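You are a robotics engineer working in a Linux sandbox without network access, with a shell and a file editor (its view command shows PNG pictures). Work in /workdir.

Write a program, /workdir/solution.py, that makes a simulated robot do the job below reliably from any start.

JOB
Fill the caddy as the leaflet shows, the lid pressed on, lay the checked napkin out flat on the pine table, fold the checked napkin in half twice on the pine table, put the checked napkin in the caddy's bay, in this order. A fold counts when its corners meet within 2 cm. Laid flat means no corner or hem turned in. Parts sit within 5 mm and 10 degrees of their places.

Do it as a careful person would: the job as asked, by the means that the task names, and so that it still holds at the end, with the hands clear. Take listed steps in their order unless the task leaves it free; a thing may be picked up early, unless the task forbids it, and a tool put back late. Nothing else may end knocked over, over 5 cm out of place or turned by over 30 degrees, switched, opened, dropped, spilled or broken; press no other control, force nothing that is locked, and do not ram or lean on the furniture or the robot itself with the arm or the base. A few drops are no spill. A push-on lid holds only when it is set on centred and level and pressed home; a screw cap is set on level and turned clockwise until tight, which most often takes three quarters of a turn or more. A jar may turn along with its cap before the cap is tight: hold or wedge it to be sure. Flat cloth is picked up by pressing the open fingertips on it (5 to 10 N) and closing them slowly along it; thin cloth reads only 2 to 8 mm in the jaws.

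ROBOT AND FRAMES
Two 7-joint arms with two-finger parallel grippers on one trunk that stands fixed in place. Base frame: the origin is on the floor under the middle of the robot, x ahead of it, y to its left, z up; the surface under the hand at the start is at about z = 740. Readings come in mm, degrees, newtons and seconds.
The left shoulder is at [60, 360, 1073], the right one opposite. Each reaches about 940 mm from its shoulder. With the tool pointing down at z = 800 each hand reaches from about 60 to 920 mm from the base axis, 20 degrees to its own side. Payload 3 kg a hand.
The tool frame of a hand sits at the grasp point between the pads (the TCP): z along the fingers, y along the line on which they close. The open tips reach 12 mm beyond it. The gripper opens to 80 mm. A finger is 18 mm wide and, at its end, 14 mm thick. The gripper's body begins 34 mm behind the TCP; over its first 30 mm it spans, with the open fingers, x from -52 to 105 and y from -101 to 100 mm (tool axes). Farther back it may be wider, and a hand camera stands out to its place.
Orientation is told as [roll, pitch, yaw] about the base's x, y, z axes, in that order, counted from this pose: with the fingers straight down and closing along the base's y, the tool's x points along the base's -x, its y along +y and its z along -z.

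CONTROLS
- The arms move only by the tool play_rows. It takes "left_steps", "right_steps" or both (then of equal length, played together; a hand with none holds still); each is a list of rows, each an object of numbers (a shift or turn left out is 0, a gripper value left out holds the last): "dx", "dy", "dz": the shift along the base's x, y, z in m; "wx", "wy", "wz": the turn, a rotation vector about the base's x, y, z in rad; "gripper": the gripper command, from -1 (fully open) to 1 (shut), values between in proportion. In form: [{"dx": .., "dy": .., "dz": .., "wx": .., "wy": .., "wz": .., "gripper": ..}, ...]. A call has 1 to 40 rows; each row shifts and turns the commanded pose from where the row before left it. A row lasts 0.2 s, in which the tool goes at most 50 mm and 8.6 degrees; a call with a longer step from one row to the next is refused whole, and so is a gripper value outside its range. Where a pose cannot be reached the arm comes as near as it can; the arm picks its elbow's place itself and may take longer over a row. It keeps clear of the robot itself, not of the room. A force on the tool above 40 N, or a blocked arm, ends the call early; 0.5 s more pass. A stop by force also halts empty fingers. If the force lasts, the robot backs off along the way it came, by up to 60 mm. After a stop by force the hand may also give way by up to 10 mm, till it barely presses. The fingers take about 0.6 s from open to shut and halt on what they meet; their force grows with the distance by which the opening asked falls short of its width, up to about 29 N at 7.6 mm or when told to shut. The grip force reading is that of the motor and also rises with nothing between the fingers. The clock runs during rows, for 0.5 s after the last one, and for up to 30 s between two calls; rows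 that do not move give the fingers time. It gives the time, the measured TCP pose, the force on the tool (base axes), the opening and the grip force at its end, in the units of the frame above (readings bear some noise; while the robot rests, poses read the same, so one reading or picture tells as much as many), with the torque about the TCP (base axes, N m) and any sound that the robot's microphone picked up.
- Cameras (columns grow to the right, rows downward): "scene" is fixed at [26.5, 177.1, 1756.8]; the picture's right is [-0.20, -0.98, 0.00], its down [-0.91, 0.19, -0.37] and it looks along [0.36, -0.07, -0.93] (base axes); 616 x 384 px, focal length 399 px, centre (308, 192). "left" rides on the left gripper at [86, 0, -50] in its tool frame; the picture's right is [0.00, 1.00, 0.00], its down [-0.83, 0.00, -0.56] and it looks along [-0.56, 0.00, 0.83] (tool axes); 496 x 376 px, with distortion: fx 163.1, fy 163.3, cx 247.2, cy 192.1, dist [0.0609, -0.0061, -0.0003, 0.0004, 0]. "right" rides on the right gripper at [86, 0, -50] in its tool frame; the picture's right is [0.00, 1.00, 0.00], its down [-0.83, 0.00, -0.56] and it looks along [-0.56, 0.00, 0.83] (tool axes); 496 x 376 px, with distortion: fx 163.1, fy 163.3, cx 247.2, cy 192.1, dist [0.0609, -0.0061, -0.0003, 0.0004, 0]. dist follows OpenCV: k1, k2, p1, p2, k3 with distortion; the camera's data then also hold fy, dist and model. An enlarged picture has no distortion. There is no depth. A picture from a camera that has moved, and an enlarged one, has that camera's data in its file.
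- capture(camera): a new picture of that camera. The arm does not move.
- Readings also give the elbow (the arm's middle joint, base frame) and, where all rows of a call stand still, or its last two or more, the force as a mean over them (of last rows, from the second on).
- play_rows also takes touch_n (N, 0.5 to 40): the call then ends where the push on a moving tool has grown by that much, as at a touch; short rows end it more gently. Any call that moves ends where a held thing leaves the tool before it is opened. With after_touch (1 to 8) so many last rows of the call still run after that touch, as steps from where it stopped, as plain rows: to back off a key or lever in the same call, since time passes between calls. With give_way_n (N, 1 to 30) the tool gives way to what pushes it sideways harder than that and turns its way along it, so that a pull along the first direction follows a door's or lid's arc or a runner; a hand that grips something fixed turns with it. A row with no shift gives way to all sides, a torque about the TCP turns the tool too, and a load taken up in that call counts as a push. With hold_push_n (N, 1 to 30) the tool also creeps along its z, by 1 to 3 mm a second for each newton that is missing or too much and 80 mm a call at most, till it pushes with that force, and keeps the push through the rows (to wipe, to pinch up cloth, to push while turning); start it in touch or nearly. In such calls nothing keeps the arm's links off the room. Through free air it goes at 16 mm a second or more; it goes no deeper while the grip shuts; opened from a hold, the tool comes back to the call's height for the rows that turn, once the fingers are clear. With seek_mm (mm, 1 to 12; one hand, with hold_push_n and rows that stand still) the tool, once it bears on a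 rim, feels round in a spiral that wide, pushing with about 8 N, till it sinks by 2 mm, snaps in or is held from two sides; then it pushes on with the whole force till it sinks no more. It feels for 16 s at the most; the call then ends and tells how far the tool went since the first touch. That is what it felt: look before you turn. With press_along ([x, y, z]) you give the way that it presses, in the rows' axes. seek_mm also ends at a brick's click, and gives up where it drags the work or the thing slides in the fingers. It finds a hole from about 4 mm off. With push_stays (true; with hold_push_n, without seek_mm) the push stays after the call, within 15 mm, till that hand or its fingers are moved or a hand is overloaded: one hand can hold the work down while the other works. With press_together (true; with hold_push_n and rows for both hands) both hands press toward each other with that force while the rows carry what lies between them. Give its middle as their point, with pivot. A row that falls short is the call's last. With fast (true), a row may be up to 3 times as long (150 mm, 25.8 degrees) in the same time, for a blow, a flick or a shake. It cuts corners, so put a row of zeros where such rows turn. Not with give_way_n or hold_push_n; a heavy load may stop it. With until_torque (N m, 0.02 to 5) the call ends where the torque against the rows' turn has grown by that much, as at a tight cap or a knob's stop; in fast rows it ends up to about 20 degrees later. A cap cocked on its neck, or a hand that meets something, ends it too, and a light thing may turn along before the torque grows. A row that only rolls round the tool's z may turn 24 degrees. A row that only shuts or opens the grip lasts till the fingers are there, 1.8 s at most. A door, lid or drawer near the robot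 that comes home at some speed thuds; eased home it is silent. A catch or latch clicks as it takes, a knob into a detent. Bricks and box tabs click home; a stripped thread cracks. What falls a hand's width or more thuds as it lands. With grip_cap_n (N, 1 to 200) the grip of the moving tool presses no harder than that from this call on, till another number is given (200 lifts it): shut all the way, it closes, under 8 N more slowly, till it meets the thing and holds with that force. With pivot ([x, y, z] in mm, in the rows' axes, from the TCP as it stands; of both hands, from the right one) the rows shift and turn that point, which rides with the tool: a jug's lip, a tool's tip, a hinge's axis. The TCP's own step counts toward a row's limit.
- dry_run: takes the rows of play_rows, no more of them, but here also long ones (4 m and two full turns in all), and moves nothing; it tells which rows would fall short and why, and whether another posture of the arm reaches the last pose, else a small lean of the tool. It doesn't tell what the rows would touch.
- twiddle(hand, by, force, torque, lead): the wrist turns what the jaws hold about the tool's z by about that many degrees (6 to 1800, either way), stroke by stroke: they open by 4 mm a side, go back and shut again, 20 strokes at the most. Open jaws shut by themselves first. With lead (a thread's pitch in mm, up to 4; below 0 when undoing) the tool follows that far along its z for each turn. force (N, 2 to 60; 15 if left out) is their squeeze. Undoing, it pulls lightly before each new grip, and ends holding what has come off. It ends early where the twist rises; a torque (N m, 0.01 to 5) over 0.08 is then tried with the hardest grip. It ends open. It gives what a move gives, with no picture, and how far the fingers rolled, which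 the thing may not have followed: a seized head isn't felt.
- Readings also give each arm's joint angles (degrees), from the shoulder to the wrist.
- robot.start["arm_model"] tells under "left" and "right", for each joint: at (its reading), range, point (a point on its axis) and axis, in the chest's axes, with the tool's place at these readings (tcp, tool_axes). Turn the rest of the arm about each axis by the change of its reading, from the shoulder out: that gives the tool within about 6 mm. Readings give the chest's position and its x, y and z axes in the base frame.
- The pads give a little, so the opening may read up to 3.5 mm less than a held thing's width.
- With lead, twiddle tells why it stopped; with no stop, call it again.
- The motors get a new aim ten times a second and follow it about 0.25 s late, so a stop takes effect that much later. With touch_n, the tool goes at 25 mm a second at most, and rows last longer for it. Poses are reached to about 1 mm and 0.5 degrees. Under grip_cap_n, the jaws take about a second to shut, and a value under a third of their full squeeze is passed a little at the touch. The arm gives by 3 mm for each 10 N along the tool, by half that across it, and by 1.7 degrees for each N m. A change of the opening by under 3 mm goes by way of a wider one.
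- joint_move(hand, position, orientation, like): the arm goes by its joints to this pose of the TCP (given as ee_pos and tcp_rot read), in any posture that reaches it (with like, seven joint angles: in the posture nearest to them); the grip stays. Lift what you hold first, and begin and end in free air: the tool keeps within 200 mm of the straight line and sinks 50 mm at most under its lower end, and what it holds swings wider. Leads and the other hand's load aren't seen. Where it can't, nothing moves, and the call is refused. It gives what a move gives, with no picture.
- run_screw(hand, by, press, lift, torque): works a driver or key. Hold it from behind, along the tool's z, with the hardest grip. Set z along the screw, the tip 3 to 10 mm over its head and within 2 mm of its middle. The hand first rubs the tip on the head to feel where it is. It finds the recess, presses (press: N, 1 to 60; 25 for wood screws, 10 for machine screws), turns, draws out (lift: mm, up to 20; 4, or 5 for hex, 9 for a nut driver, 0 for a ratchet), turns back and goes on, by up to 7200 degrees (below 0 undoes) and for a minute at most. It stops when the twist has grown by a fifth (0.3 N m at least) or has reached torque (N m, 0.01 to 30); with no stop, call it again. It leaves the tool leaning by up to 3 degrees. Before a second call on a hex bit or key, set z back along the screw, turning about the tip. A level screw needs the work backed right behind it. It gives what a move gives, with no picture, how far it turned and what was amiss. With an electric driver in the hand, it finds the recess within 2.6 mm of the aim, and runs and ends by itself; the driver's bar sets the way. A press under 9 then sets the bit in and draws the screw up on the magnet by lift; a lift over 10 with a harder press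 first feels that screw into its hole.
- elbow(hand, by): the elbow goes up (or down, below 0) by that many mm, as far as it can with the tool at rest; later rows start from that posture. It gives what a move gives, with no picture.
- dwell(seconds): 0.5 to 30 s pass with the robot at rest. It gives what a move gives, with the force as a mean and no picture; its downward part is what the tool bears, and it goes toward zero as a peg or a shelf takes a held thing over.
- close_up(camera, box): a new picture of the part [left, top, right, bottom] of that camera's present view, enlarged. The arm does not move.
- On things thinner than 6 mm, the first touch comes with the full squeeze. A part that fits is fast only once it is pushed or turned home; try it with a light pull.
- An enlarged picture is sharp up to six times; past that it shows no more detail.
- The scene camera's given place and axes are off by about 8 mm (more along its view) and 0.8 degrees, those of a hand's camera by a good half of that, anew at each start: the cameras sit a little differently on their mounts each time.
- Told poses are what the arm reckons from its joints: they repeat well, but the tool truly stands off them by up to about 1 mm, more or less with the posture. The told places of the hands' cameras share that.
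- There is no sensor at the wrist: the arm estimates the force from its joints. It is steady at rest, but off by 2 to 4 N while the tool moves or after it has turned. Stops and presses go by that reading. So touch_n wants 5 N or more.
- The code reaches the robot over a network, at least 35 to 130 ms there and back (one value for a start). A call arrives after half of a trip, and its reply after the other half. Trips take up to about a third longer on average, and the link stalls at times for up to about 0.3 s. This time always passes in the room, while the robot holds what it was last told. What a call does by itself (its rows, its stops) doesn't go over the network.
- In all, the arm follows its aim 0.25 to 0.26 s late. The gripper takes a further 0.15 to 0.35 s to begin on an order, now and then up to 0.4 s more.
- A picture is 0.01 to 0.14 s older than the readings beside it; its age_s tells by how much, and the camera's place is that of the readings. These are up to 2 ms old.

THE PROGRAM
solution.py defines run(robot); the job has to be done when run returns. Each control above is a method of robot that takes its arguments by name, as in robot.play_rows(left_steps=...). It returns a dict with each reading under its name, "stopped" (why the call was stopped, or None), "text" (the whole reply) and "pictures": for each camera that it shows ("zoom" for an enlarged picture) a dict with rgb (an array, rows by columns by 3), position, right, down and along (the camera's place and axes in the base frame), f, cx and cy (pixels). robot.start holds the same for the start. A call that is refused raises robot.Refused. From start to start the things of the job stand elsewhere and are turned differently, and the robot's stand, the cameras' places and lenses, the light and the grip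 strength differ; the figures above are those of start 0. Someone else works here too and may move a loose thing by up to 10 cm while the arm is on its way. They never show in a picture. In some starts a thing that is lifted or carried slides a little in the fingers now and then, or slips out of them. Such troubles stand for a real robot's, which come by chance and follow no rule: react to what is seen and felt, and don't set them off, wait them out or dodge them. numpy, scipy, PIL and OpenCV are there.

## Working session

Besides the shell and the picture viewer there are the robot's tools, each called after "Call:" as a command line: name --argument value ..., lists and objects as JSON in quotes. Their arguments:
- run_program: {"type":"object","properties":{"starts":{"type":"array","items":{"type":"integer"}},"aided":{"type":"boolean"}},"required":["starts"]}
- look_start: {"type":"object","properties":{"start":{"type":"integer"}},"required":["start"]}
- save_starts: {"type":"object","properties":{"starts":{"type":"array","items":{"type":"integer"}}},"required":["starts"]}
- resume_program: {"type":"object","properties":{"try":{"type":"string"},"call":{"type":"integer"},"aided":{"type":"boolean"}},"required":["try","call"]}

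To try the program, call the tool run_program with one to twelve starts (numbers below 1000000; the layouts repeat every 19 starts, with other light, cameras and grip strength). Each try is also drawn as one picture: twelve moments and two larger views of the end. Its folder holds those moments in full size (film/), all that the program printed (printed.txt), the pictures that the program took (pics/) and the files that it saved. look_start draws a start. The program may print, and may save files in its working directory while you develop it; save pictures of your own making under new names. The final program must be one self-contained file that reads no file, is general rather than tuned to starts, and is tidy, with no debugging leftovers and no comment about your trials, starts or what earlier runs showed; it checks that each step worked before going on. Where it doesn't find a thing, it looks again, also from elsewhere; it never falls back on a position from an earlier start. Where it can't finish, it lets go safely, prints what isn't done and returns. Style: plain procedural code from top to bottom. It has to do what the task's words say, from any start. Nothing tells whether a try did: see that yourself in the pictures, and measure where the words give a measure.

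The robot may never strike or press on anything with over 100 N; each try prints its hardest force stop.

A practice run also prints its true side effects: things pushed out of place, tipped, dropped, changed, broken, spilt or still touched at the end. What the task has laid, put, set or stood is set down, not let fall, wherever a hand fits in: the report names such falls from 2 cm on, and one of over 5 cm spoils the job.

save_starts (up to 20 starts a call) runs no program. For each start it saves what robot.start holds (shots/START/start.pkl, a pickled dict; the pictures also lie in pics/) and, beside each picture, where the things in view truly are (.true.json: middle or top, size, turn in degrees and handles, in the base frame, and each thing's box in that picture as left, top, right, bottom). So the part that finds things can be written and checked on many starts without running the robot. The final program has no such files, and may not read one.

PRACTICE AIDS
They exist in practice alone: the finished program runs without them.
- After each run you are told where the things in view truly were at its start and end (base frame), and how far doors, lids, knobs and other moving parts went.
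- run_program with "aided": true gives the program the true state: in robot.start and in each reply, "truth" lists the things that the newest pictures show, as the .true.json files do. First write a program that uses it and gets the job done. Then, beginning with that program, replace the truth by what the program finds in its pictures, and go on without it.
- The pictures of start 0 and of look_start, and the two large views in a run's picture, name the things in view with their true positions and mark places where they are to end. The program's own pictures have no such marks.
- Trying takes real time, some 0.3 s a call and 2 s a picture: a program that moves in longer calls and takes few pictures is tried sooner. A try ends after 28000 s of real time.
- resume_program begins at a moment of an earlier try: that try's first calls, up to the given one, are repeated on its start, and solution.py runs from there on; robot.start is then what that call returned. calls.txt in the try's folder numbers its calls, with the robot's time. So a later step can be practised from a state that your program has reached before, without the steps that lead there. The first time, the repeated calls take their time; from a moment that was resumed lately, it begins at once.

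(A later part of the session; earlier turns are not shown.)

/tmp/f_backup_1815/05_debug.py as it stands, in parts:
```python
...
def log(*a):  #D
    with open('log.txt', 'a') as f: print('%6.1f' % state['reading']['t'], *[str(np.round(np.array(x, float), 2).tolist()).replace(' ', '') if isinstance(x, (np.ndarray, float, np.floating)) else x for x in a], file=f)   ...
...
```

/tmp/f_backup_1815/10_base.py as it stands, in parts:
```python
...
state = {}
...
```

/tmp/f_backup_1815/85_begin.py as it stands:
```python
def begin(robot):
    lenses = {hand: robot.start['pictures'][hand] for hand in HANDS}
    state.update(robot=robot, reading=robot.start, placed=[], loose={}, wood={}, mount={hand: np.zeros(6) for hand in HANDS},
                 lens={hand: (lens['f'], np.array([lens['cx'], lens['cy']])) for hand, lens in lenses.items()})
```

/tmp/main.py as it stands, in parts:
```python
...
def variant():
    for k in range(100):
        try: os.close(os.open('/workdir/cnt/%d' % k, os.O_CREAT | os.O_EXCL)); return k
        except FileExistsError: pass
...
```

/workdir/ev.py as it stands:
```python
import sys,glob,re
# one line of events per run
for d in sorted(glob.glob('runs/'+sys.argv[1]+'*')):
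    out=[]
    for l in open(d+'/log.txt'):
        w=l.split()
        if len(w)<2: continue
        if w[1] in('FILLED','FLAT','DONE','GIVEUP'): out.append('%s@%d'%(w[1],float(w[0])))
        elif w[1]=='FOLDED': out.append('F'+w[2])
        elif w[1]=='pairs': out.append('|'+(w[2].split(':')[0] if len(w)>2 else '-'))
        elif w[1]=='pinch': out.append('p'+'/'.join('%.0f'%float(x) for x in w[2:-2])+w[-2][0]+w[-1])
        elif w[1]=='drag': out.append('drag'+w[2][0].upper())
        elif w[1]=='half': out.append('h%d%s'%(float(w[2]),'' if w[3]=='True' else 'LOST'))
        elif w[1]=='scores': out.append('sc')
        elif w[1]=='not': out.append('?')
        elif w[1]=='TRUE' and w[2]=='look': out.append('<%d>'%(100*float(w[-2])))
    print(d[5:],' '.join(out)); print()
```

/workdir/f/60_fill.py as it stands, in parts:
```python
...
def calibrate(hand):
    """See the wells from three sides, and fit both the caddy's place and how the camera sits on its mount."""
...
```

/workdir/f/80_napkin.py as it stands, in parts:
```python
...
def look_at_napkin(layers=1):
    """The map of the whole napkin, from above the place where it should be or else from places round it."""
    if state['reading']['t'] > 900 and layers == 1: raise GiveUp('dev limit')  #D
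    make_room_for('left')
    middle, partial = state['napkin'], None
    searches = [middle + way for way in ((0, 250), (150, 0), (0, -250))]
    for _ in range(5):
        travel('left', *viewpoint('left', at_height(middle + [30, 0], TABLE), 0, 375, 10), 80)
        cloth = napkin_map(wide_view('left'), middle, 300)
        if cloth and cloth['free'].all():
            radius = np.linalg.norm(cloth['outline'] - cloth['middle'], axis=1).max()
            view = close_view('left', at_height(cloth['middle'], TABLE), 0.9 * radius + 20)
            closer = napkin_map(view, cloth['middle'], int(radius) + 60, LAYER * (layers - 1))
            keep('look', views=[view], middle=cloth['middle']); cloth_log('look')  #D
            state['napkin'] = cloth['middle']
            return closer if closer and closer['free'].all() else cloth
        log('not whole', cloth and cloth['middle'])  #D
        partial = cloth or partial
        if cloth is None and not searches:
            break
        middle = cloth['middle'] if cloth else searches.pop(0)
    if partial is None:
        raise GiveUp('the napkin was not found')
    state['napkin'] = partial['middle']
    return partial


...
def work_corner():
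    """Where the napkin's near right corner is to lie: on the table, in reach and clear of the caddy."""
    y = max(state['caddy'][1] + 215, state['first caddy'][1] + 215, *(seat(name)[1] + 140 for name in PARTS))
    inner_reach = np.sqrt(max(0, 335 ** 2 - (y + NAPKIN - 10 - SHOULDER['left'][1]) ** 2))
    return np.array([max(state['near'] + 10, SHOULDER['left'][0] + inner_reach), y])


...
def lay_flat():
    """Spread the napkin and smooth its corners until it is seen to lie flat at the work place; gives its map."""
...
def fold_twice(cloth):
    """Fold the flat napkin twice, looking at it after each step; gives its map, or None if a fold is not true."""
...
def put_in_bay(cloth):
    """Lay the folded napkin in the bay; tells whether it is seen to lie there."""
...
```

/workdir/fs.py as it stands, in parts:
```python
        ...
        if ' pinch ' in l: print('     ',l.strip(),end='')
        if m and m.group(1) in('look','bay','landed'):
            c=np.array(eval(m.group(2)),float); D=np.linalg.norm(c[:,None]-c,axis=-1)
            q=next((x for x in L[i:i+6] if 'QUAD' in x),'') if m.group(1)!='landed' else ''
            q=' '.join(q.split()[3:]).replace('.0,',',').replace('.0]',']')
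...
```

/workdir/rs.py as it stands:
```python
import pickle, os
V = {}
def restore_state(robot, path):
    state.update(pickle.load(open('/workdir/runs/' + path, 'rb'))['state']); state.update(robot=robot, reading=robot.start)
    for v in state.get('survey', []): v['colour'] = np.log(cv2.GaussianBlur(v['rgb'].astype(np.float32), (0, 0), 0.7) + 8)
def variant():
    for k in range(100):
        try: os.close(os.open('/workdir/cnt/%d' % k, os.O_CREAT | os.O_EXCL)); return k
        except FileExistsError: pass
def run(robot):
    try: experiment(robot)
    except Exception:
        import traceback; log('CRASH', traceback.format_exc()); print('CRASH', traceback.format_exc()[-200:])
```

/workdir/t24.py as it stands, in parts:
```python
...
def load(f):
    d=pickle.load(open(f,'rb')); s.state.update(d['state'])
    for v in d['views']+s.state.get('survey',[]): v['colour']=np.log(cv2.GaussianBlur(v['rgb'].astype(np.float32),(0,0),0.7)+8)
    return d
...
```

```bash
cd /workdir && cat > x15.py <<'E'
def experiment(robot):
    begin(robot)
    T = {t['name']: t for t in robot.start['truth']}
    state['truth'] = dict(T); state['limit'] = 330
    state['variant'] = variant()
    try:
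        calibrate('right'); calibrate('left')
        top = max(t['centre'][1] for n, t in state['truth'].items() if ('shaker' in n and 'board' not in n or 'pot' in n))
        state['first caddy'] = np.array([0, top + 122 - 215, 0])
        state['near'] = state['caddy'][0] - 225
        log('FILLED', state['near'], work_corner())
        state['napkin'] = work_corner() + (150, 80)
        cloth = lay_flat()
        log('FLAT')
        cloth = fold_twice(cloth)
        if cloth and put_in_bay(cloth): log('DONE')
        else: log('GIVEUP check')
    except GiveUp as reason:
        log('GIVEUP', reason)
E
sed -i "s/state\['reading'\]\['t'\] > 900 and layers == 1: raise/state['reading']['t'] > state.get('limit', 900) and layers == 1: raise/" f/80_napkin.py; rm -f cnt/*; cat rs.py x15.py > /tmp/main.py; ./mk.sh /tmp/main.py; python3 -c "
for l in (1,3,6,9,10,16,18,15,1,3,6,16): print(l, [l+19*k for k in range(6,9)])"
```

```text
1854 solution.py
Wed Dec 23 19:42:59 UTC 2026
1 [115, 134, 153]
3 [117, 136, 155]
6 [120, 139, 158]
9 [123, 142, 161]
10 [124, 143, 162]
16 [130, 149, 168]
18 [132, 151, 170]
15 [129, 148, 167]
1 [115, 134, 153]
3 [117, 136, 155]
6 [120, 139, 158]
16 [130, 149, 168]
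```

Call:
run_program --starts '[115,117,120,123,124,130,132,129,134,136,139,149]' --aided true

```text
start 115: the program ran to its end; ended at 178 s after 116 calls; force stops 0; side effects: none; picture: runs/065_start115/film.png
truly, at the start (base frame, mm): supper caddy middle [545.0, -141.0, 755.0], turned -90.0 degrees; chili shaker middle [321.0, 58.0, 772.0], turned 103.0 degrees; salt shaker middle [382.0, -105.0, 784.0], turned 91.0 degrees; pepper shaker middle [314.0, -112.0, 772.0], turned -141.0 degrees; butter pot middle [313.0, -287.0, 766.0], turned 72.0 degrees; butter pot lid middle [403.0, -339.0, 753.0], turned -16.0 degrees; checked napkin middle [534.0, 210.0, 755.0], its own corners [[571.0, 241.0, 741.0], [617.0, 161.0, 756.0], [542.0, 89.0, 741.0], [450.0, 322.0, 741.0]], 33% lying open; pine table top [695.0, 150.0, 740.0], turned 90.0 degrees; caddy's bay top [545.0, -105.0, 746.0], turned 90.0 degrees; shaker board middle [369.0, -111.0, 746.0], turned -92.0 degrees; caddy leaflet middle [917.0, 128.0, 873.0], turned -91.0 degrees
truly, at the end (base frame, mm): supper caddy middle [545.0, -141.0, 755.0], turned -90.0 degrees; chili shaker middle [321.0, 58.0, 772.0], turned 103.0 degrees; salt shaker middle [382.0, -105.0, 784.0], turned 91.0 degrees; pepper shaker middle [314.0, -112.0, 772.0], turned -141.0 degrees; butter pot middle [313.0, -287.0, 766.0], turned 72.0 degrees; butter pot lid middle [403.0, -339.0, 753.0], turned -16.0 degrees; checked napkin middle [562.0, 323.0, 742.0], its own corners [[613.0, 477.0, 746.0], [603.0, 165.0, 770.0], [633.0, 161.0, 741.0], [642.0, 486.0, 742.0]], 48% lying open; pine table top [695.0, 150.0, 740.0], turned 90.0 degrees; caddy's bay top [545.0, -105.0, 746.0], turned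 90.0 degrees; caddy leaflet middle [917.0, 128.0, 873.0], turned -91.0 degrees

start 117: the program ran to its end; ended at 346 s after 221 calls; force stops 0; side effects: none; picture: runs/065_start117/film.png
truly, at the start (base frame, mm): supper caddy middle [495.0, -141.0, 755.0], turned -90.0 degrees; chili shaker middle [322.0, 65.0, 772.0], turned -96.0 degrees; salt shaker middle [391.0, 61.0, 772.0], turned 69.0 degrees; pepper shaker middle [338.0, -220.0, 784.0], turned -128.0 degrees; butter pot middle [319.0, -25.0, 773.0], turned -136.0 degrees; butter pot lid middle [260.0, -232.0, 760.0], turned 118.0 degrees; checked napkin middle [430.0, 166.0, 754.0], its own corners [[460.0, 203.0, 741.0], [522.0, 127.0, 752.0], [435.0, 25.0, 743.0], [324.0, 224.0, 741.0]], 35% lying open; pine table top [645.0, 150.0, 740.0], turned 90.0 degrees; caddy's bay top [495.0, -105.0, 746.0], turned 90.0 degrees; shaker board middle [320.0, -145.0, 746.0], turned -94.0 degrees
truly, at the end (base frame, mm): supper caddy middle [495.0, -141.0, 755.0], turned -90.0 degrees; chili shaker middle [322.0, 65.0, 772.0], turned -96.0 degrees; salt shaker middle [391.0, 62.0, 772.0], turned 69.0 degrees; pepper shaker middle [338.0, -220.0, 784.0], turned -128.0 degrees; butter pot middle [319.0, -25.0, 773.0], turned -136.0 degrees; butter pot lid middle [260.0, -232.0, 760.0], turned 118.0 degrees; checked napkin middle [470.0, 352.0, 744.0], its own corners [[398.0, 457.0, 753.0], [386.0, 198.0, 741.0], [593.0, 176.0, 742.0], [622.0, 492.0, 745.0]], 73% lying open; pine table top [645.0, 150.0, 740.0], turned 90.0 degrees; caddy's bay top [495.0, -105.0, 746.0], turned 90.0 degrees; caddy leaflet middle [890.0, 122.0, 873.0], turned -86.0 degrees; shaker board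 middle [320.0, -145.0, 746.0], turned -94.0 degrees

start 120: the program ran to its end; ended at 248 s after 153 calls; force stops 0; side effects: none; picture: runs/065_start120/film.png
truly, at the start (base frame, mm): supper caddy middle [548.0, -150.0, 755.0], turned -93.0 degrees; chili shaker middle [305.0, 29.0, 772.0], turned -173.0 degrees; salt shaker middle [362.0, -202.0, 784.0], turned -150.0 degrees; pepper shaker middle [432.0, -343.0, 772.0], turned 155.0 degrees; butter pot middle [365.0, -359.0, 761.0], turned -88.0 degrees; butter pot lid middle [345.0, -131.0, 765.0], turned -79.0 degrees; checked napkin middle [552.0, 226.0, 757.0], its own corners [[584.0, 255.0, 741.0], [640.0, 205.0, 759.0], [558.0, 131.0, 741.0], [460.0, 323.0, 744.0]], 32% lying open; pine table top [695.0, 150.0, 740.0], turned 90.0 degrees; caddy's bay top [549.0, -114.0, 746.0], turned 87.0 degrees; shaker board middle [353.0, -150.0, 746.0], turned -92.0 degrees
truly, at the end (base frame, mm): supper caddy middle [548.0, -150.0, 755.0], turned -93.0 degrees; chili shaker middle [305.0, 29.0, 772.0], turned -173.0 degrees; salt shaker middle [362.0, -202.0, 784.0], turned -150.0 degrees; pepper shaker middle [432.0, -343.0, 772.0], turned 155.0 degrees; butter pot middle [365.0, -359.0, 761.0], turned -88.0 degrees; butter pot lid middle [345.0, -131.0, 765.0], turned -79.0 degrees; checked napkin middle [535.0, 214.0, 744.0], its own corners [[597.0, 131.0, 741.0], [621.0, 133.0, 741.0], [595.0, 127.0, 745.0], [615.0, 149.0, 741.0]], 27% lying open; pine table top [695.0, 150.0, 740.0], turned 90.0 degrees; caddy's bay top [549.0, -114.0, 746.0], turned 87.0 degrees; caddy leaflet middle [899.0, 111.0, 873.0], turned -108.0 degrees

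start 123: the program ran to its end; ended at 307 s after 200 calls; force stops 1, the hardest at 40 N; side effects: none; picture: runs/065_start123/film.png
truly, at the start (base frame, mm): supper caddy middle [547.0, -180.0, 755.0], turned -89.0 degrees; chili shaker middle [340.0, -301.0, 784.0], turned -38.0 degrees; salt shaker middle [390.0, 19.0, 772.0], turned 2.0 degrees; pepper shaker middle [315.0, -132.0, 772.0], turned -142.0 degrees; butter pot middle [341.0, -221.0, 773.0], turned 77.0 degrees; butter pot lid middle [420.0, -393.0, 753.0], turned 169.0 degrees; checked napkin middle [467.0, 130.0, 755.0], its own corners [[508.0, 154.0, 741.0], [553.0, 84.0, 753.0], [498.0, 14.0, 741.0], [358.0, 227.0, 741.0]], 35% lying open; pine table top [695.0, 100.0, 740.0], turned 90.0 degrees; caddy's bay top [546.0, -144.0, 746.0], turned 91.0 degrees; caddy leaflet middle [865.0, 54.0, 873.0], turned -88.0 degrees; shaker board middle [370.0, -185.0, 746.0], turned -90.0 degrees
truly, at the end (base frame, mm): supper caddy middle [547.0, -180.0, 755.0], turned -89.0 degrees; chili shaker middle [340.0, -301.0, 784.0], turned -38.0 degrees; salt shaker middle [391.0, 19.0, 772.0], turned 1.0 degrees; pepper shaker middle [315.0, -132.0, 772.0], turned -142.0 degrees; butter pot middle [341.0, -221.0, 773.0], turned 77.0 degrees; butter pot lid middle [420.0, -393.0, 753.0], turned 169.0 degrees; checked napkin middle [533.0, 243.0, 745.0], its own corners [[611.0, 164.0, 741.0], [604.0, 162.0, 742.0], [620.0, 175.0, 749.0], [498.0, 249.0, 758.0]], 25% lying open; pine table top [695.0, 100.0, 740.0], turned 90.0 degrees; caddy's bay top [546.0, -144.0, 746.0], turned 91.0 degrees; caddy leaflet middle [865.0, 54.0, 873.0], turned -88.0 degrees

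start 124: the program ran to its end; ended at 336 s after 195 calls; force stops 1, the hardest at 40 N; side effects: none; picture: runs/065_start124/film.png
truly, at the start (base frame, mm): supper caddy middle [543.0, -201.0, 755.0], turned -88.0 degrees; chili shaker middle [422.0, 23.0, 772.0], turned -87.0 degrees; salt shaker middle [366.0, 25.0, 756.0], turned -178.0 degrees; pepper shaker middle [311.0, -310.0, 772.0], turned -152.0 degrees; butter pot middle [369.0, -399.0, 761.0], turned 124.0 degrees; butter pot lid middle [340.0, -207.0, 765.0], turned -13.0 degrees; checked napkin middle [534.0, 144.0, 756.0], its own corners [[560.0, 173.0, 740.0], [602.0, 145.0, 759.0], [515.0, 40.0, 741.0], [441.0, 237.0, 741.0]], 33% lying open; pine table top [695.0, 100.0, 740.0], turned 90.0 degrees; caddy's bay top [542.0, -165.0, 746.0], turned 92.0 degrees; shaker board middle [370.0, -185.0, 746.0], turned -90.0 degrees
truly, at the end (base frame, mm): supper caddy middle [543.0, -201.0, 755.0], turned -88.0 degrees; chili shaker middle [421.0, 23.0, 772.0], turned -88.0 degrees; salt shaker middle [366.0, 25.0, 756.0], turned -178.0 degrees; pepper shaker middle [311.0, -310.0, 772.0], turned -152.0 degrees; butter pot lid middle [340.0, -207.0, 765.0], turned -13.0 degrees; checked napkin middle [487.0, 316.0, 744.0], its own corners [[342.0, 387.0, 770.0], [617.0, 450.0, 741.0], [636.0, 146.0, 741.0], [394.0, 192.0, 746.0]], 71% lying open; pine table top [695.0, 100.0, 740.0], turned 90.0 degrees; caddy's bay top [542.0, -165.0, 746.0], turned 92.0 degrees; shaker board middle [370.0, -185.0, 746.0], turned -90.0 degrees

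start 130: the program ran to its end; ended at 319 s after 194 calls; force stops 3, the hardest at 40 N; side effects: none; picture: runs/065_start130/film.png
truly, at the start (base frame, mm): supper caddy middle [545.0, -191.0, 755.0], turned -90.0 degrees; chili shaker middle [306.0, -211.0, 772.0], turned 152.0 degrees; salt shaker middle [320.0, 28.0, 772.0], turned -42.0 degrees; pepper shaker middle [382.0, 26.0, 772.0], turned 122.0 degrees; butter pot middle [386.0, -259.0, 773.0], turned 13.0 degrees; butter pot lid middle [372.0, -355.0, 765.0], turned -41.0 degrees; checked napkin middle [554.0, 180.0, 757.0], its own corners [[591.0, 217.0, 741.0], [641.0, 147.0, 762.0], [576.0, 68.0, 741.0], [459.0, 285.0, 741.0]], 32% lying open; pine table top [695.0, 100.0, 740.0], turned 90.0 degrees; caddy's bay top [545.0, -155.0, 746.0], turned 90.0 degrees; shaker board middle [362.0, -197.0, 746.0], turned -89.0 degrees; caddy leaflet middle [897.0, 65.0, 873.0], turned -86.0 degrees
truly, at the end (base frame, mm): supper caddy middle [545.0, -191.0, 755.0], turned -90.0 degrees; chili shaker middle [306.0, -211.0, 772.0], turned 152.0 degrees; salt shaker middle [320.0, 28.0, 772.0], turned -42.0 degrees; pepper shaker middle [382.0, 26.0, 772.0], turned 122.0 degrees; butter pot middle [386.0, -259.0, 773.0], turned 13.0 degrees; butter pot lid middle [372.0, -355.0, 765.0], turned -41.0 degrees; checked napkin middle [524.0, -153.0, 751.0], its own corners [[580.0, -54.0, 751.0], [593.0, -77.0, 758.0], [568.0, -66.0, 763.0], [576.0, -79.0, 753.0]], 24% lying open; pine table top [695.0, 100.0, 740.0], turned 90.0 degrees; caddy's bay top [545.0, -155.0, 746.0], turned 90.0 degrees; shaker board middle [362.0, -197.0, 746.0], turned -89.0 degrees; caddy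 leaflet middle [897.0, 65.0, 873.0], turned -86.0 degrees

start 132: the program ran to its end; ended at 165 s after 104 calls; force stops 0; side effects: none; picture: runs/065_start132/film.png
truly, at the start (base frame, mm): supper caddy middle [547.0, -159.0, 755.0], turned -91.0 degrees; chili shaker middle [380.0, -24.0, 784.0], turned 112.0 degrees; salt shaker middle [385.0, -95.0, 784.0], turned -131.0 degrees; pepper shaker middle [319.0, 21.0, 772.0], turned 175.0 degrees; butter pot middle [422.0, 58.0, 761.0], turned 67.0 degrees; butter pot lid middle [322.0, -300.0, 762.0], turned -146.0 degrees; checked napkin middle [532.0, 202.0, 755.0], its own corners [[568.0, 230.0, 741.0], [620.0, 172.0, 741.0], [549.0, 82.0, 741.0], [409.0, 283.0, 741.0]], 35% lying open; pine table top [695.0, 150.0, 740.0], turned 90.0 degrees; caddy's bay top [548.0, -123.0, 746.0], turned 89.0 degrees; shaker board middle [363.0, -147.0, 746.0], turned -93.0 degrees; caddy leaflet middle [889.0, 107.0, 873.0], turned -97.0 degrees
truly, at the end (base frame, mm): supper caddy middle [547.0, -159.0, 755.0], turned -91.0 degrees; chili shaker middle [380.0, -24.0, 784.0], turned 112.0 degrees; salt shaker middle [385.0, -95.0, 784.0], turned -131.0 degrees; pepper shaker middle [319.0, 21.0, 772.0], turned 175.0 degrees; butter pot middle [422.0, 58.0, 761.0], turned 67.0 degrees; butter pot lid middle [322.0, -300.0, 762.0], turned -146.0 degrees; checked napkin middle [535.0, 333.0, 743.0], its own corners [[613.0, 492.0, 741.0], [603.0, 175.0, 741.0], [624.0, 186.0, 741.0], [582.0, 491.0, 744.0]], 47% lying open; pine table top [695.0, 150.0, 740.0], turned 90.0 degrees; caddy's bay top [548.0, -123.0, 746.0], turned 89.0 degrees

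start 129: the program ran to its end; ended at 170 s after 112 calls; force stops 2, the hardest at 40 N; side effects: none; picture: runs/065_start129/film.png
truly, at the start (base frame, mm): supper caddy middle [595.0, -71.0, 755.0], turned 178.0 degrees; chili shaker middle [335.0, -74.0, 784.0], turned 98.0 degrees; salt shaker middle [389.0, -326.0, 772.0], turned -140.0 degrees; pepper shaker middle [323.0, -349.0, 772.0], turned -43.0 degrees; butter pot middle [373.0, 68.0, 761.0], turned 71.0 degrees; butter pot lid middle [525.0, -266.0, 753.0], turned -44.0 degrees; checked napkin middle [488.0, 237.0, 755.0], its own corners [[529.0, 263.0, 741.0], [577.0, 213.0, 757.0], [498.0, 107.0, 741.0], [393.0, 334.0, 741.0]], 34% lying open; pine table top [695.0, 150.0, 740.0], turned 90.0 degrees; caddy's bay top [631.0, -72.0, 746.0], turned -2.0 degrees; shaker board middle [370.0, -135.0, 746.0], turned -90.0 degrees; caddy leaflet middle [910.0, 131.0, 873.0], turned -80.0 degrees
truly, at the end (base frame, mm): supper caddy middle [595.0, -71.0, 755.0], turned 178.0 degrees; chili shaker middle [335.0, -74.0, 784.0], turned 98.0 degrees; salt shaker middle [389.0, -326.0, 772.0], turned -140.0 degrees; pepper shaker middle [323.0, -349.0, 772.0], turned -43.0 degrees; butter pot middle [373.0, 68.0, 761.0], turned 71.0 degrees; butter pot lid middle [525.0, -266.0, 753.0], turned -44.0 degrees; checked napkin middle [574.0, 335.0, 743.0], its own corners [[647.0, 494.0, 741.0], [634.0, 172.0, 741.0], [607.0, 181.0, 766.0], [617.0, 490.0, 748.0]], 45% lying open; pine table top [695.0, 150.0, 740.0], turned 90.0 degrees; caddy's bay top [631.0, -72.0, 746.0], turned -2.0 degrees; caddy leaflet middle [910.0, 131.0, 873.0], turned -80.0 degrees

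start 134: the program ran to its end; ended at 287 s after 171 calls; force stops 1, the hardest at 40 N; side effects: none; picture: runs/065_start134/film.png
truly, at the start (base frame, mm): supper caddy middle [545.0, -141.0, 755.0], turned -90.0 degrees; chili shaker middle [321.0, 58.0, 772.0], turned 103.0 degrees; salt shaker middle [382.0, -105.0, 784.0], turned 91.0 degrees; pepper shaker middle [314.0, -112.0, 772.0], turned -141.0 degrees; butter pot middle [313.0, -287.0, 766.0], turned 71.0 degrees; butter pot lid middle [403.0, -339.0, 753.0], turned -16.0 degrees; checked napkin middle [534.0, 210.0, 755.0], its own corners [[571.0, 241.0, 741.0], [617.0, 161.0, 756.0], [542.0, 89.0, 741.0], [450.0, 322.0, 741.0]], 33% lying open; pine table top [695.0, 150.0, 740.0], turned 90.0 degrees; caddy's bay top [545.0, -105.0, 746.0], turned 90.0 degrees; shaker board middle [369.0, -111.0, 746.0], turned -92.0 degrees; caddy leaflet middle [917.0, 127.0, 873.0], turned -91.0 degrees
truly, at the end (base frame, mm): supper caddy middle [545.0, -141.0, 755.0], turned -90.0 degrees; chili shaker middle [321.0, 58.0, 772.0], turned 103.0 degrees; salt shaker middle [382.0, -105.0, 784.0], turned 91.0 degrees; pepper shaker middle [314.0, -112.0, 772.0], turned -141.0 degrees; butter pot middle [313.0, -287.0, 766.0], turned 71.0 degrees; butter pot lid middle [403.0, -339.0, 753.0], turned -16.0 degrees; checked napkin middle [531.0, -96.0, 750.0], its own corners [[592.0, -3.0, 749.0], [580.0, -4.0, 758.0], [586.0, -11.0, 756.0], [597.0, -2.0, 749.0]], 25% lying open; pine table top [695.0, 150.0, 740.0], turned 90.0 degrees; caddy's bay top [545.0, -105.0, 746.0], turned 90.0 degrees; shaker board middle [369.0, -111.0, 746.0], turned -92.0 degrees; caddy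 leaflet middle [917.0, 127.0, 873.0], turned -91.0 degrees

start 136: the program ran to its end; ended at 344 s after 216 calls; force stops 0; side effects: none; picture: runs/065_start136/film.png
truly, at the start (base frame, mm): supper caddy middle [495.0, -141.0, 755.0], turned -90.0 degrees; chili shaker middle [322.0, 65.0, 772.0], turned -96.0 degrees; salt shaker middle [391.0, 62.0, 772.0], turned 69.0 degrees; pepper shaker middle [338.0, -220.0, 784.0], turned -128.0 degrees; butter pot middle [319.0, -25.0, 773.0], turned -136.0 degrees; butter pot lid middle [260.0, -232.0, 760.0], turned 118.0 degrees; checked napkin middle [430.0, 166.0, 754.0], its own corners [[460.0, 203.0, 741.0], [522.0, 127.0, 752.0], [435.0, 25.0, 743.0], [324.0, 224.0, 741.0]], 35% lying open; pine table top [645.0, 150.0, 740.0], turned 90.0 degrees; caddy's bay top [495.0, -105.0, 746.0], turned 90.0 degrees; shaker board middle [320.0, -144.0, 746.0], turned -94.0 degrees
truly, at the end (base frame, mm): supper caddy middle [495.0, -141.0, 755.0], turned -90.0 degrees; chili shaker middle [322.0, 65.0, 772.0], turned -96.0 degrees; salt shaker middle [391.0, 62.0, 772.0], turned 69.0 degrees; pepper shaker middle [338.0, -220.0, 784.0], turned -128.0 degrees; butter pot middle [319.0, -25.0, 773.0], turned -136.0 degrees; butter pot lid middle [260.0, -232.0, 760.0], turned 118.0 degrees; checked napkin middle [527.0, 334.0, 743.0], its own corners [[638.0, 171.0, 741.0], [354.0, 232.0, 741.0], [375.0, 498.0, 742.0], [691.0, 474.0, 741.0]], 85% lying open; pine table top [645.0, 150.0, 740.0], turned 90.0 degrees; caddy's bay top [495.0, -105.0, 746.0], turned 90.0 degrees; shaker board middle [320.0, -144.0, 746.0], turned -94.0 degrees

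start 139: the program ran to its end; ended at 309 s after 192 calls; force stops 0; side effects: none; picture: runs/065_start139/film.png
truly, at the start (base frame, mm): supper caddy middle [547.0, -150.0, 755.0], turned -93.0 degrees; chili shaker middle [305.0, 29.0, 772.0], turned -173.0 degrees; salt shaker middle [362.0, -202.0, 784.0], turned -150.0 degrees; pepper shaker middle [432.0, -343.0, 772.0], turned 155.0 degrees; butter pot middle [365.0, -359.0, 761.0], turned -88.0 degrees; butter pot lid middle [345.0, -131.0, 765.0], turned -79.0 degrees; checked napkin middle [552.0, 226.0, 757.0], its own corners [[584.0, 255.0, 741.0], [640.0, 205.0, 759.0], [558.0, 131.0, 741.0], [460.0, 323.0, 744.0]], 32% lying open; pine table top [695.0, 150.0, 740.0], turned 90.0 degrees; caddy's bay top [549.0, -114.0, 746.0], turned 87.0 degrees; shaker board middle [353.0, -150.0, 746.0], turned -92.0 degrees
truly, at the end (base frame, mm): supper caddy middle [547.0, -150.0, 755.0], turned -93.0 degrees; chili shaker middle [305.0, 29.0, 772.0], turned -173.0 degrees; salt shaker middle [362.0, -202.0, 784.0], turned -150.0 degrees; pepper shaker middle [432.0, -343.0, 772.0], turned 155.0 degrees; butter pot middle [365.0, -359.0, 761.0], turned -88.0 degrees; butter pot lid middle [345.0, -131.0, 765.0], turned -79.0 degrees; checked napkin middle [529.0, 232.0, 743.0], its own corners [[599.0, 153.0, 741.0], [610.0, 162.0, 741.0], [595.0, 150.0, 746.0], [616.0, 169.0, 742.0]], 26% lying open; pine table top [695.0, 150.0, 740.0], turned 90.0 degrees; caddy's bay top [549.0, -114.0, 746.0], turned 87.0 degrees; caddy leaflet middle [899.0, 110.0, 873.0], turned -108.0 degrees

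start 149: the program ran to its end; ended at 344 s after 211 calls; force stops 0; side effects: none; picture: runs/065_start149/film.png
truly, at the start (base frame, mm): supper caddy middle [545.0, -191.0, 755.0], turned -90.0 degrees; chili shaker middle [306.0, -211.0, 772.0], turned 152.0 degrees; salt shaker middle [320.0, 28.0, 772.0], turned -42.0 degrees; pepper shaker middle [382.0, 26.0, 772.0], turned 122.0 degrees; butter pot middle [386.0, -259.0, 773.0], turned 13.0 degrees; butter pot lid middle [372.0, -355.0, 765.0], turned -41.0 degrees; checked napkin middle [554.0, 180.0, 757.0], its own corners [[591.0, 217.0, 741.0], [641.0, 147.0, 762.0], [576.0, 68.0, 741.0], [459.0, 285.0, 741.0]], 32% lying open; pine table top [695.0, 100.0, 740.0], turned 90.0 degrees; caddy's bay top [545.0, -155.0, 746.0], turned 90.0 degrees; shaker board middle [362.0, -197.0, 746.0], turned -89.0 degrees
truly, at the end (base frame, mm): supper caddy middle [545.0, -191.0, 755.0], turned -90.0 degrees; chili shaker middle [306.0, -211.0, 772.0], turned 152.0 degrees; salt shaker middle [320.0, 28.0, 772.0], turned -42.0 degrees; pepper shaker middle [382.0, 26.0, 772.0], turned 122.0 degrees; butter pot middle [386.0, -259.0, 773.0], turned 13.0 degrees; butter pot lid middle [372.0, -355.0, 765.0], turned -41.0 degrees; checked napkin middle [540.0, 313.0, 742.0], its own corners [[694.0, 485.0, 742.0], [377.0, 455.0, 752.0], [384.0, 144.0, 741.0], [702.0, 161.0, 743.0]], 94% lying open; pine table top [695.0, 100.0, 740.0], turned 90.0 degrees; caddy's bay top [545.0, -155.0, 746.0], turned 90.0 degrees
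```

```bash
cd /workdir; python3 ev.py 065 | grep .; sed -i "s/in('look','bay','landed')/in('look','bay','landed','stroked','pressed')/; s/if m.group(1)!='landed' else/if m.group(1) in('look','bay') else/" fs.py; python3 fs.py 065 | grep .
```

```text
065_start115 FILLED@25 <33> |80n p2/2f396 h143 <93> sc |114f dragR <91> sc |123f p2/2f635 h151 <98> sc FLAT@129 p2/2e344 <48> F1 GIVEUP@177
065_start117 FILLED@24 <35> |19n <35> |16n <35> |16n <35> |16n <35> |16n <35> |16n p2e334 <39> |36n dragR <44> |55f p3/2f495 h140 <78> |75f p2/2f600 h139 <86> sc |75f p3/2f602 h145 <84> |91f dragR GIVEUP@345
065_start120 FILLED@27 <32> |22n p2/2f408 h131 <85> |107f p2/2f625 h149 <98> sc <98> sc FLAT@133 p1/2e342 <50> F1 <50> p8/2f303 <27> F2 GIVEUP@247
065_start123 FILLED@25 <35> |54n p2/2e338 h156 <94> sc |120f dragR <93> sc |120f p2/0f644 <93> sc |98f p2/2f643 h144 <98> sc <98> sc FLAT@187 p2/2e336 <51> F1 <51> p2/7f301 <25> F2 GIVEUP@306
065_start124 FILLED@25 <33> |34n p2/2f408 h131 <90> sc |120f p0/0f631 <90> sc |119f p2/2f631 h147 <97> |103f dragR <90> sc |116f p2/2f605 h150 <93> sc |119f p6/2f650 h135LOST <32> |- p3e378 <43> |50f p1/2f562 h123 GIVEUP@336
065_start129 FILLED@23 <34> |76n p2/2e342 h146 <94> sc <97> sc FLAT@121 p2/2e357 <45> F1 GIVEUP@170
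065_start130 FILLED@27 <32> |55n p2/2f412 h144 <91> sc |111f p2/0f632 <93> sc <99> sc FLAT@141 p2/2e344 <51> F1 <51> p9/2f300 <26> F2 <26> p3f463 GIVEUP@319
065_start132 FILLED@26 <35> |44n p2/2e369 h147 <95> sc <97> sc FLAT@114 p2/2e325 <47> F1 GIVEUP@164
065_start134 FILLED@27 <33> |81n p2/2f395 h152 <90> sc |78f p2/1f631 h135LOST <97> sc FLAT@118 p2/2e347 <51> F1 <50> p2/6f298 <26> F2 <26> p2f453 GIVEUP@287
065_start136 FILLED@29 ? <35> |16n <35> |16n <35> |16n <35> |16n <35> |16n <35> |16n p2e334 <43> |45f dragR <44> |56f p2/0f488 <43> |54f p2/2f483 h156 <69> |74f p0/2f564 <71> |70f p2/2f558 h137 GIVEUP@343
065_start139 FILLED@26 <32> |22n p2/2f407 h132 <78> |63f p2/2f601 h155 <95> sc |93f dragR <92> sc |110f p2/2f617 h150 <98> sc FLAT@192 p2/2e345 <51> F1 <51> p7/2f299 <26> F2 GIVEUP@308
065_start149 FILLED@25 <32> |58n p2/2f412 h145 <93> sc |107f dragR <90> sc |108f p2/2f640 h156LOST <30> |- p2e384 <37> |14n dragR <36> |27n p2/2f413 h152 <31> |96f p2/2f472 h154 <95> sc <94> sc |81n p2/2f661 h155 <93> sc GIVEUP@344
== 065_start115 25.1:FILLED 129.3:FLAT 177.6:GIVEUP
      155.7 pinch 1.6 2.0 edge 344
   163.3 landed 2-1:[19,-5,-39] 3-0:[25,12,-24] | 
   166.4 stroked 2-1:[-4,-6,-2] 3-0:[29,9,-3] | 
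   168.7 pressed 2-1:[-3,-5,-3] 3-0:[28,9,-5] | 
   177.6 look 2-1:[30,-4,-29] 3-0:[29,9,-4] | [328,145,329,159] [2,1,1,8] 8.28 0.49 weave 0.09
== 065_start117 24.7:FILLED 345.7:GIVEUP
== 065_start120 27.1:FILLED 133.6:FLAT 247.7:GIVEUP
      162.6 pinch 1.2 1.6 edge 342
   170.6 landed 2-1:[21,1,-25] 3-0:[37,11,-24] | 
   173.8 stroked 2-1:[2,1,-2] 3-0:[-3,10,-4] | 
   176.2 pressed 2-1:[2,0,-1] 3-0:[-3,8,0] | 
   185.4 look 2-1:[3,1,-4] 3-0:[-3,8,-3] | [327,161,320,161] [4,4,4,0] 4.55 0.51 weave 0.88
   205.2 look 2-1:[1,-3,-4] 3-0:[8,4,-3] | [160,321,161,324] [1,2,1,5] 4.62 0.51 weave 0.87      224.8 pinch 8.2 2.3 flat 303
   232.9 landed max 55 [[1,-12,-19],[-7,14,28],[-12,-6,12],[19,5,-20]] | 
   236.4 stroked max 28 [[-11,-4,-1],[14,-2,-1],[-11,-8,4],[7,13,-1]] | 
   238.8 pressed max 28 [[-10,-4,-2],[14,-2,0],[-11,-8,2],[8,14,0]] | 
   247.7 look max 30 [[-10,-4,-1],[14,-2,-1],[-12,-8,3],[8,14,-1]] | [161,169,163,168] [5,4,16,4] 15.8 0.26 weave 0.66
== 065_start123 25.7:FILLED 187.9:FLAT 306.8:GIVEUP
      214.9 pinch 1.8 1.6 edge 336
   222.9 landed 1-0:[-14,-9,37] 3-2:[25,-4,-9] | 
   225.8 stroked 1-0:[2,-7,1] 3-2:[11,2,1] | 
   228.1 pressed 1-0:[2,-7,1] 3-2:[11,1,-1] | 
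   239.2 look 1-0:[2,-8,1] 3-2:[12,2,-1] | [325,161,326,161] [1,1,6,3] 5.93 0.51 weave 0.87
   262.6 look 1-0:[-8,-1,1] 3-2:[2,-12,0] | [161,322,160,326] [2,0,0,6] 5.97 0.51 weave 0.87      283.8 pinch 2.3 7.1 flat 301
   291.6 landed 1-0:[-8,-2,1] 2-0:[-31,11,43] 2-1:[-23,13,42] | 
   294.7 stroked 1-0:[-8,-2,1] 2-0:[7,12,10] 2-1:[15,14,9] | 
   297.0 pressed 1-0:[-8,-1,1] 2-0:[9,12,3] 2-1:[17,13,2] | 
   306.8 look 1-0:[-7,-2,1] 2-0:[9,11,8] 2-1:[16,13,7] | [164,154,155,164] [2,2,2,9] 9.07 0.25 weave 0.0
== 065_start124 25.7:FILLED 336.3:GIVEUP
== 065_start129 23.7:FILLED 121.5:FLAT 170.0:GIVEUP
      148.0 pinch 1.5 1.7 edge 357
   155.5 landed 2-1:[-25,9,28] 3-0:[-18,-5,30] | 
   158.6 stroked 2-1:[10,15,8] 3-0:[-29,-3,7] | 
   160.9 pressed 2-1:[11,14,1] 3-0:[-30,-3,4] | 
   170.0 look 2-1:[-27,9,25] 3-0:[-30,-4,7] | [319,149,319,140] [2,1,5,1] 4.72 0.45 weave 0.04
== 065_start130 27.3:FILLED 141.4:FLAT 319.1:GIVEUP
      169.9 pinch 1.8 1.6 edge 344
   177.9 landed 2-1:[-8,-1,19] 3-0:[-31,-22,15] | 
   181.3 stroked 2-1:[-8,-6,1] 3-0:[-10,-21,-1] | 
   183.6 pressed 2-1:[-9,-6,1] 3-0:[-12,-20,0] | 
   192.9 look 2-1:[-8,-6,0] 3-0:[-11,-19,7] | [328,159,325,163] [3,2,1,5] 5.46 0.51 weave 0.88
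   215.2 look 2-1:[-8,9,0] 3-0:[-21,10,7] | [164,325,159,331] [7,0,1,3] 6.96 0.52 weave 0.8      246.1 pinch 8.6 2.5 flat 300
   254.2 landed max 45 [[22,-6,-15],[-12,1,15],[-14,3,10],[2,3,-9]] | 
   258.1 stroked max 24 [[9,-7,-3],[-3,-5,-3],[7,12,8],[-13,1,-2]] | 
   260.4 pressed max 28 [[8,-8,-2],[-3,-6,-2],[10,12,5],[-15,2,-2]] | 
   269.6 look max 26 [[8,-6,-4],[-3,-6,0],[9,12,6],[-14,1,-2]] | [164,160,158,169] [2,5,4,11] 11.05 0.26 weave 0.85
   295.4 look max 27 [[8,7,-3],[6,-4,1],[-11,11,6],[-3,-14,-3]] | [161,160,171,161] [5,4,12,1] 11.67 0.26 weave 0.83      307.2 pinch 2.7 flat 463
   319.1 bay max 27 [[1,15,-5],[14,-8,2],[-11,3,7],[-3,-10,-3]] | 
== 065_start132 26.4:FILLED 114.7:FLAT 164.2:GIVEUP
      141.5 pinch 2.0 1.8 edge 325
   149.7 landed 2-1:[-22,5,29] 3-0:[-25,-9,21] | 
   152.9 stroked 2-1:[22,11,0] 3-0:[-31,-1,2] | 
   155.2 pressed 2-1:[21,7,5] 3-0:[-31,-1,3] | 
   164.2 look 2-1:[21,11,0] 3-0:[-31,-1,3] | [328,152,314,142] [2,3,3,1] 20.15 0.47 weave 0.48
== 065_start134 27.9:FILLED 118.5:FLAT 287.2:GIVEUP
      146.1 pinch 1.7 1.7 edge 347
   154.1 landed 2-1:[21,-16,-31] 3-0:[17,6,-13] | 
   157.3 stroked 2-1:[3,-8,-1] 3-0:[7,3,2] | 
   159.6 pressed 2-1:[3,-8,-1] 3-0:[9,3,2] | 
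   169.2 look 2-1:[3,-8,-1] 3-0:[7,3,3] | [325,161,320,162] [0,1,1,0] 4.0 0.51 weave 0.75
   190.0 look 2-1:[-7,-7,-1] 3-0:[4,-6,2] | [164,323,161,327] [3,1,0,1] 3.08 0.52 weave 0.86      210.9 pinch 2.5 6.5 flat 298
   220.1 landed max 48 [[16,-1,-13],[-16,2,21],[-18,6,3],[19,-8,-11]] | 
   223.3 stroked max 22 [[-3,-4,-4],[4,6,5],[-1,10,3],[-1,-11,-4]] | 
   225.7 pressed max 22 [[-4,-4,-1],[6,6,0],[-1,10,2],[-2,-12,-2]] | 
   235.7 look max 20 [[-3,-4,-4],[5,6,3],[-1,8,4],[-1,-11,-4]] | [163,159,165,165] [2,3,3,9] 8.81 0.26 weave 0.64
   260.3 look max 18 [[4,-3,-4],[-6,5,2],[-7,-1,4],[10,-2,-4]] | [160,161,165,160] [2,2,8,2] 8.48 0.26 weave 0.59      271.7 pinch 2.5 flat 453
   287.2 bay max 19 [[3,2,-4],[-9,1,5],[-3,-6,3],[8,3,-4]] | 
== 065_start136 29.3:FILLED 343.8:GIVEUP
== 065_start139 26.5:FILLED 192.5:FLAT 308.8:GIVEUP
      218.7 pinch 1.6 1.9 edge 345
   226.1 landed 1-0:[10,19,-41] 3-2:[-25,8,21] | 
   229.3 stroked 1-0:[-9,12,0] 3-2:[-18,6,5] | 
   231.6 pressed 1-0:[-9,11,-2] 3-2:[-19,7,0] | 
   242.4 look 1-0:[-8,11,0] 3-2:[-17,4,9] | [328,164,326,161] [1,6,9,6] 8.66 0.51 weave 0.9
   266.1 look 1-0:[11,9,0] 3-2:[3,18,10] | [161,327,164,331] [7,0,4,9] 9.08 0.52 weave 0.82      286.5 pinch 7.4 2.2 flat 299
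   294.3 landed max 50 [[7,-10,-18],[19,-2,-18],[-13,-2,16],[-12,14,20]] | 
   297.5 stroked max 26 [[-6,-7,-1],[5,2,-1],[-8,-8,4],[9,12,-1]] | 
   299.8 pressed max 24 [[-7,-6,0],[4,4,-1],[-9,-6,1],[12,8,0]] | 
   308.8 look max 28 [[-6,-6,-2],[5,4,-2],[-10,-8,4],[11,10,0]] | [164,161,160,170] [3,2,3,14] 14.13 0.26 weave 0.72
== 065_start149 25.0:FILLED 344.0:GIVEUP
```

```bash
cd /workdir && cat > pk.py <<'E'
# pk.py run tag... : left-camera peek pictures in order
import sys,glob,json,os
from PIL import Image
def peeks(run):
    out=[]
    for f in sorted(glob.glob('runs/%s/pics/*_zoom.json'%run),key=lambda f:int(os.path.basename(f).split('_')[0])):
        d=json.load(open(f))
        if 200<d['f']<230 and abs(d['cx']-247)<6 and abs(d['cy']-174)<12: out.append(f[:-4]+'png')
    return out
if __name__=='__main__':
    rows=[]
    for a in sys.argv[1:]:
        run,_,sl=a.partition('@'); rows.append(eval('peeks(run)[%s]'%(sl or ':')))
    n=max(map(len,rows)); w=min(496,1600//n); h=w*376//496
    W=Image.new('RGB',(w*n,h*len(rows)))
    for i,r in enumerate(rows):
        for j,f in enumerate(r): W.paste(Image.open(f).resize((w,h)),(w*j,h*i))
    W.save('v/a.png'); print([len(r) for r in rows])
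E
python3 - <<'E'
import json,glob,os
for f in sorted(glob.glob('runs/065_start115/pics/*_zoom.json'),key=lambda f:int(os.path.basename(f).split('_')[0]))[-14:]:
    d=json.load(open(f)); print(os.path.basename(f),d['f'],d['cx'],d['cy'],d['position'])
E
```

```text
100_zoom.json 748.3 -99.5 690.5 [493.7, 339.9, 1109.9]
101_zoom.json 963.6 -98.3 30.2 [493.7, 339.9, 1109.9]
106_zoom.json 338.2 264.7 141.4 [378.1, 553.1, 884.9]
107_zoom.json 346.4 237.6 191.6 [383.6, 102.0, 871.6]
108_zoom.json 342.1 233.0 133.0 [378.2, 553.1, 884.8]
109_zoom.json 350.0 268.2 185.6 [383.6, 101.9, 871.5]
123_zoom.json 223.6 247.2 174.5 [349.9, 577.3, 815.9]
125_zoom.json 270.4 116.0 159.3 [590.2, 576.5, 865.3]
126_zoom.json 301.1 370.9 163.5 [588.7, 101.3, 868.6]
128_zoom.json 223.6 247.2 174.5 [639.4, 562.3, 827.2]
132_zoom.json 223.6 247.2 174.5 [647.0, 562.3, 813.8]
134_zoom.json 223.6 247.2 174.5 [647.3, 562.5, 808.6]
139_zoom.json 254.2 247.1 281.4 [520.2, 324.2, 1110.2]
140_zoom.json 318.3 253.7 257.3 [520.6, 324.5, 1110.5]
```

```bash
cd /workdir && sed -i 's/W.paste(Image.open(f).resize((w,h)),(w\*j,h\*i))/W.paste(Image.open(f).crop((110,90,400,310)).resize((w,h)),(w*j,h*i))/' pk.py && python3 pk.py 065_start115@:4 065_start132@:4 065_start120@:4 065_start120@4:8
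```

```text
[4, 4, 4, 4]
```

View /workdir/v/a.png

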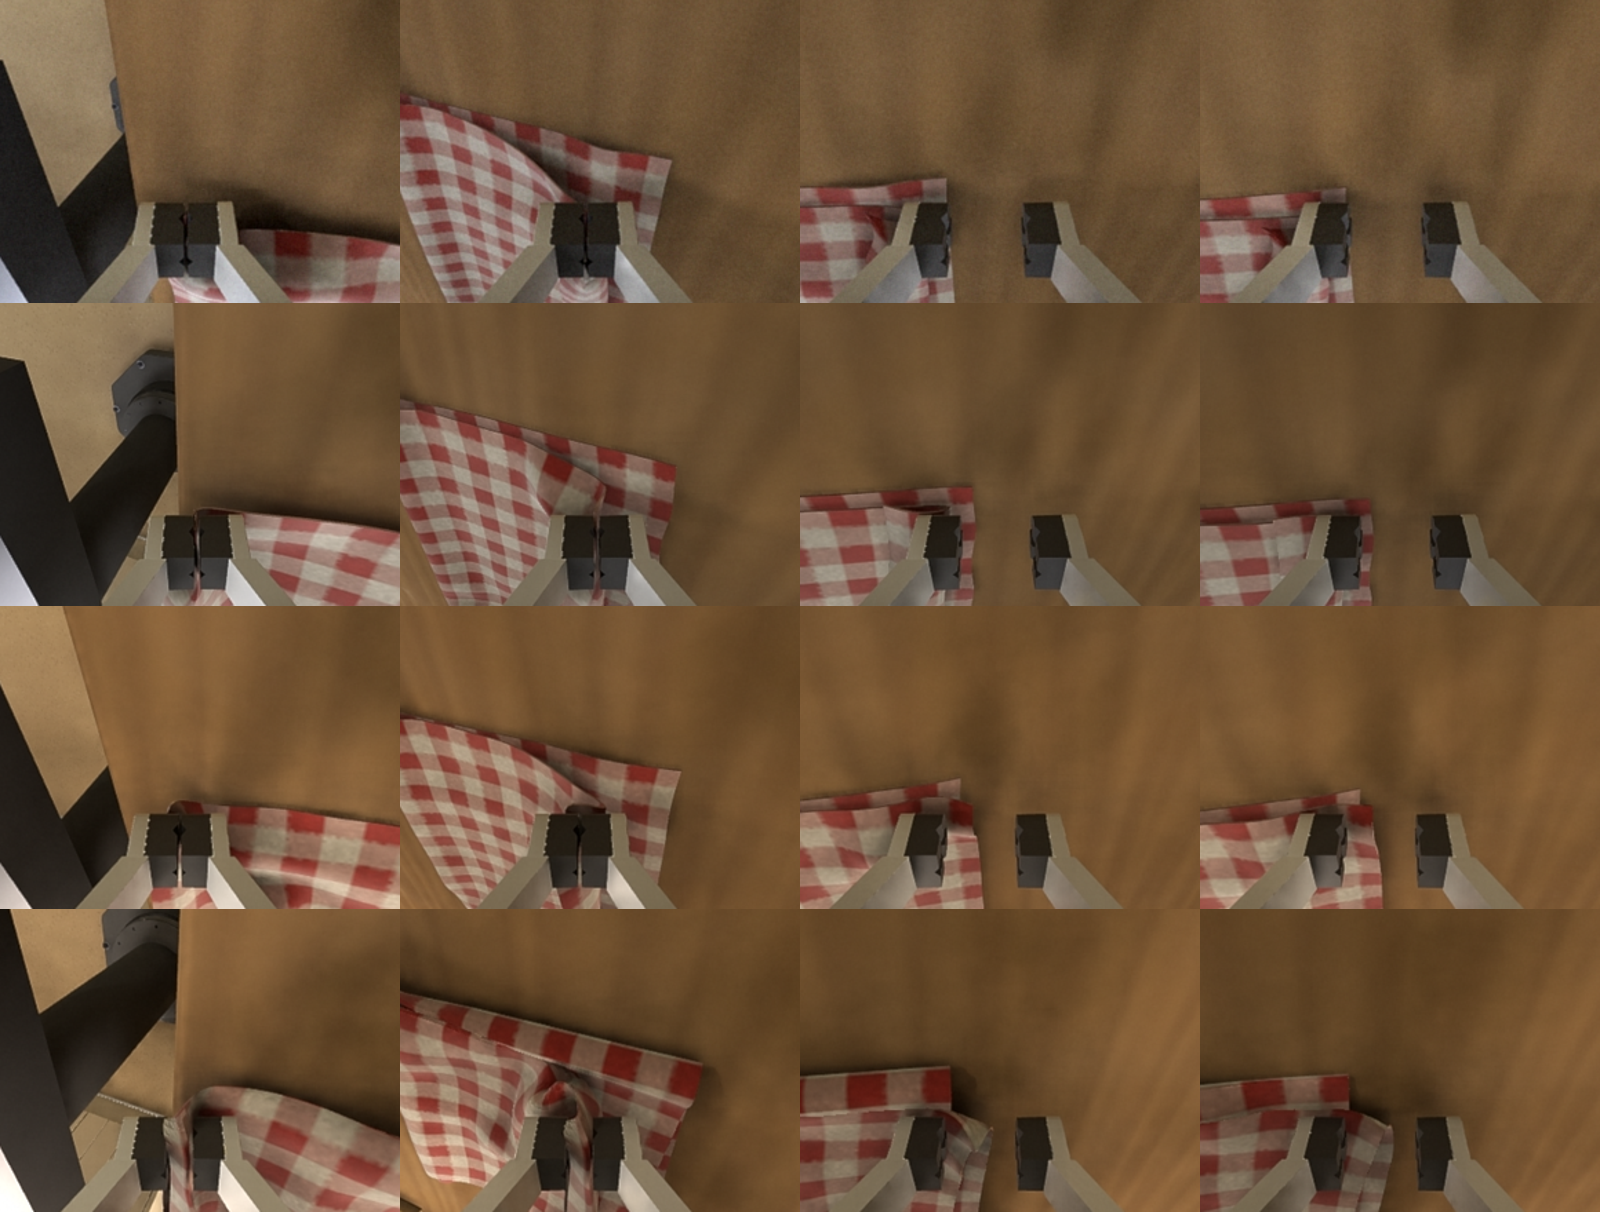

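```bash
cd /workdir && python3 - <<'E'
import glob,pickle,os
from PIL import Image,ImageDraw
sel=[('115',-1),('129',-1),('132',-1),('130',-5),('139',-3),('120',-1),('123',-1),('130',-3),('139',-1),('134',-3),('130',-1),('134',-1)]
W=Image.new('RGB',(400*4,303*3))
for i,(r,k) in enumerate(sel):
    fs=sorted(glob.glob('runs/065_start%s/k*_look.pkl'%r)+glob.glob('runs/065_start%s/k*_bay.pkl'%r),key=lambda f:int(os.path.basename(f)[1:].split('_')[0]))
    im=Image.fromarray(pickle.load(open(fs[k],'rb'))['views'][0]['rgb']).resize((400,303)); ImageDraw.Draw(im).text((3,3),r+' '+str(k),fill=(255,255,0))
    W.paste(im,(400*(i%4),303*(i//4)))
W.save('v/a.png')
E
```

```text
(no output)
```

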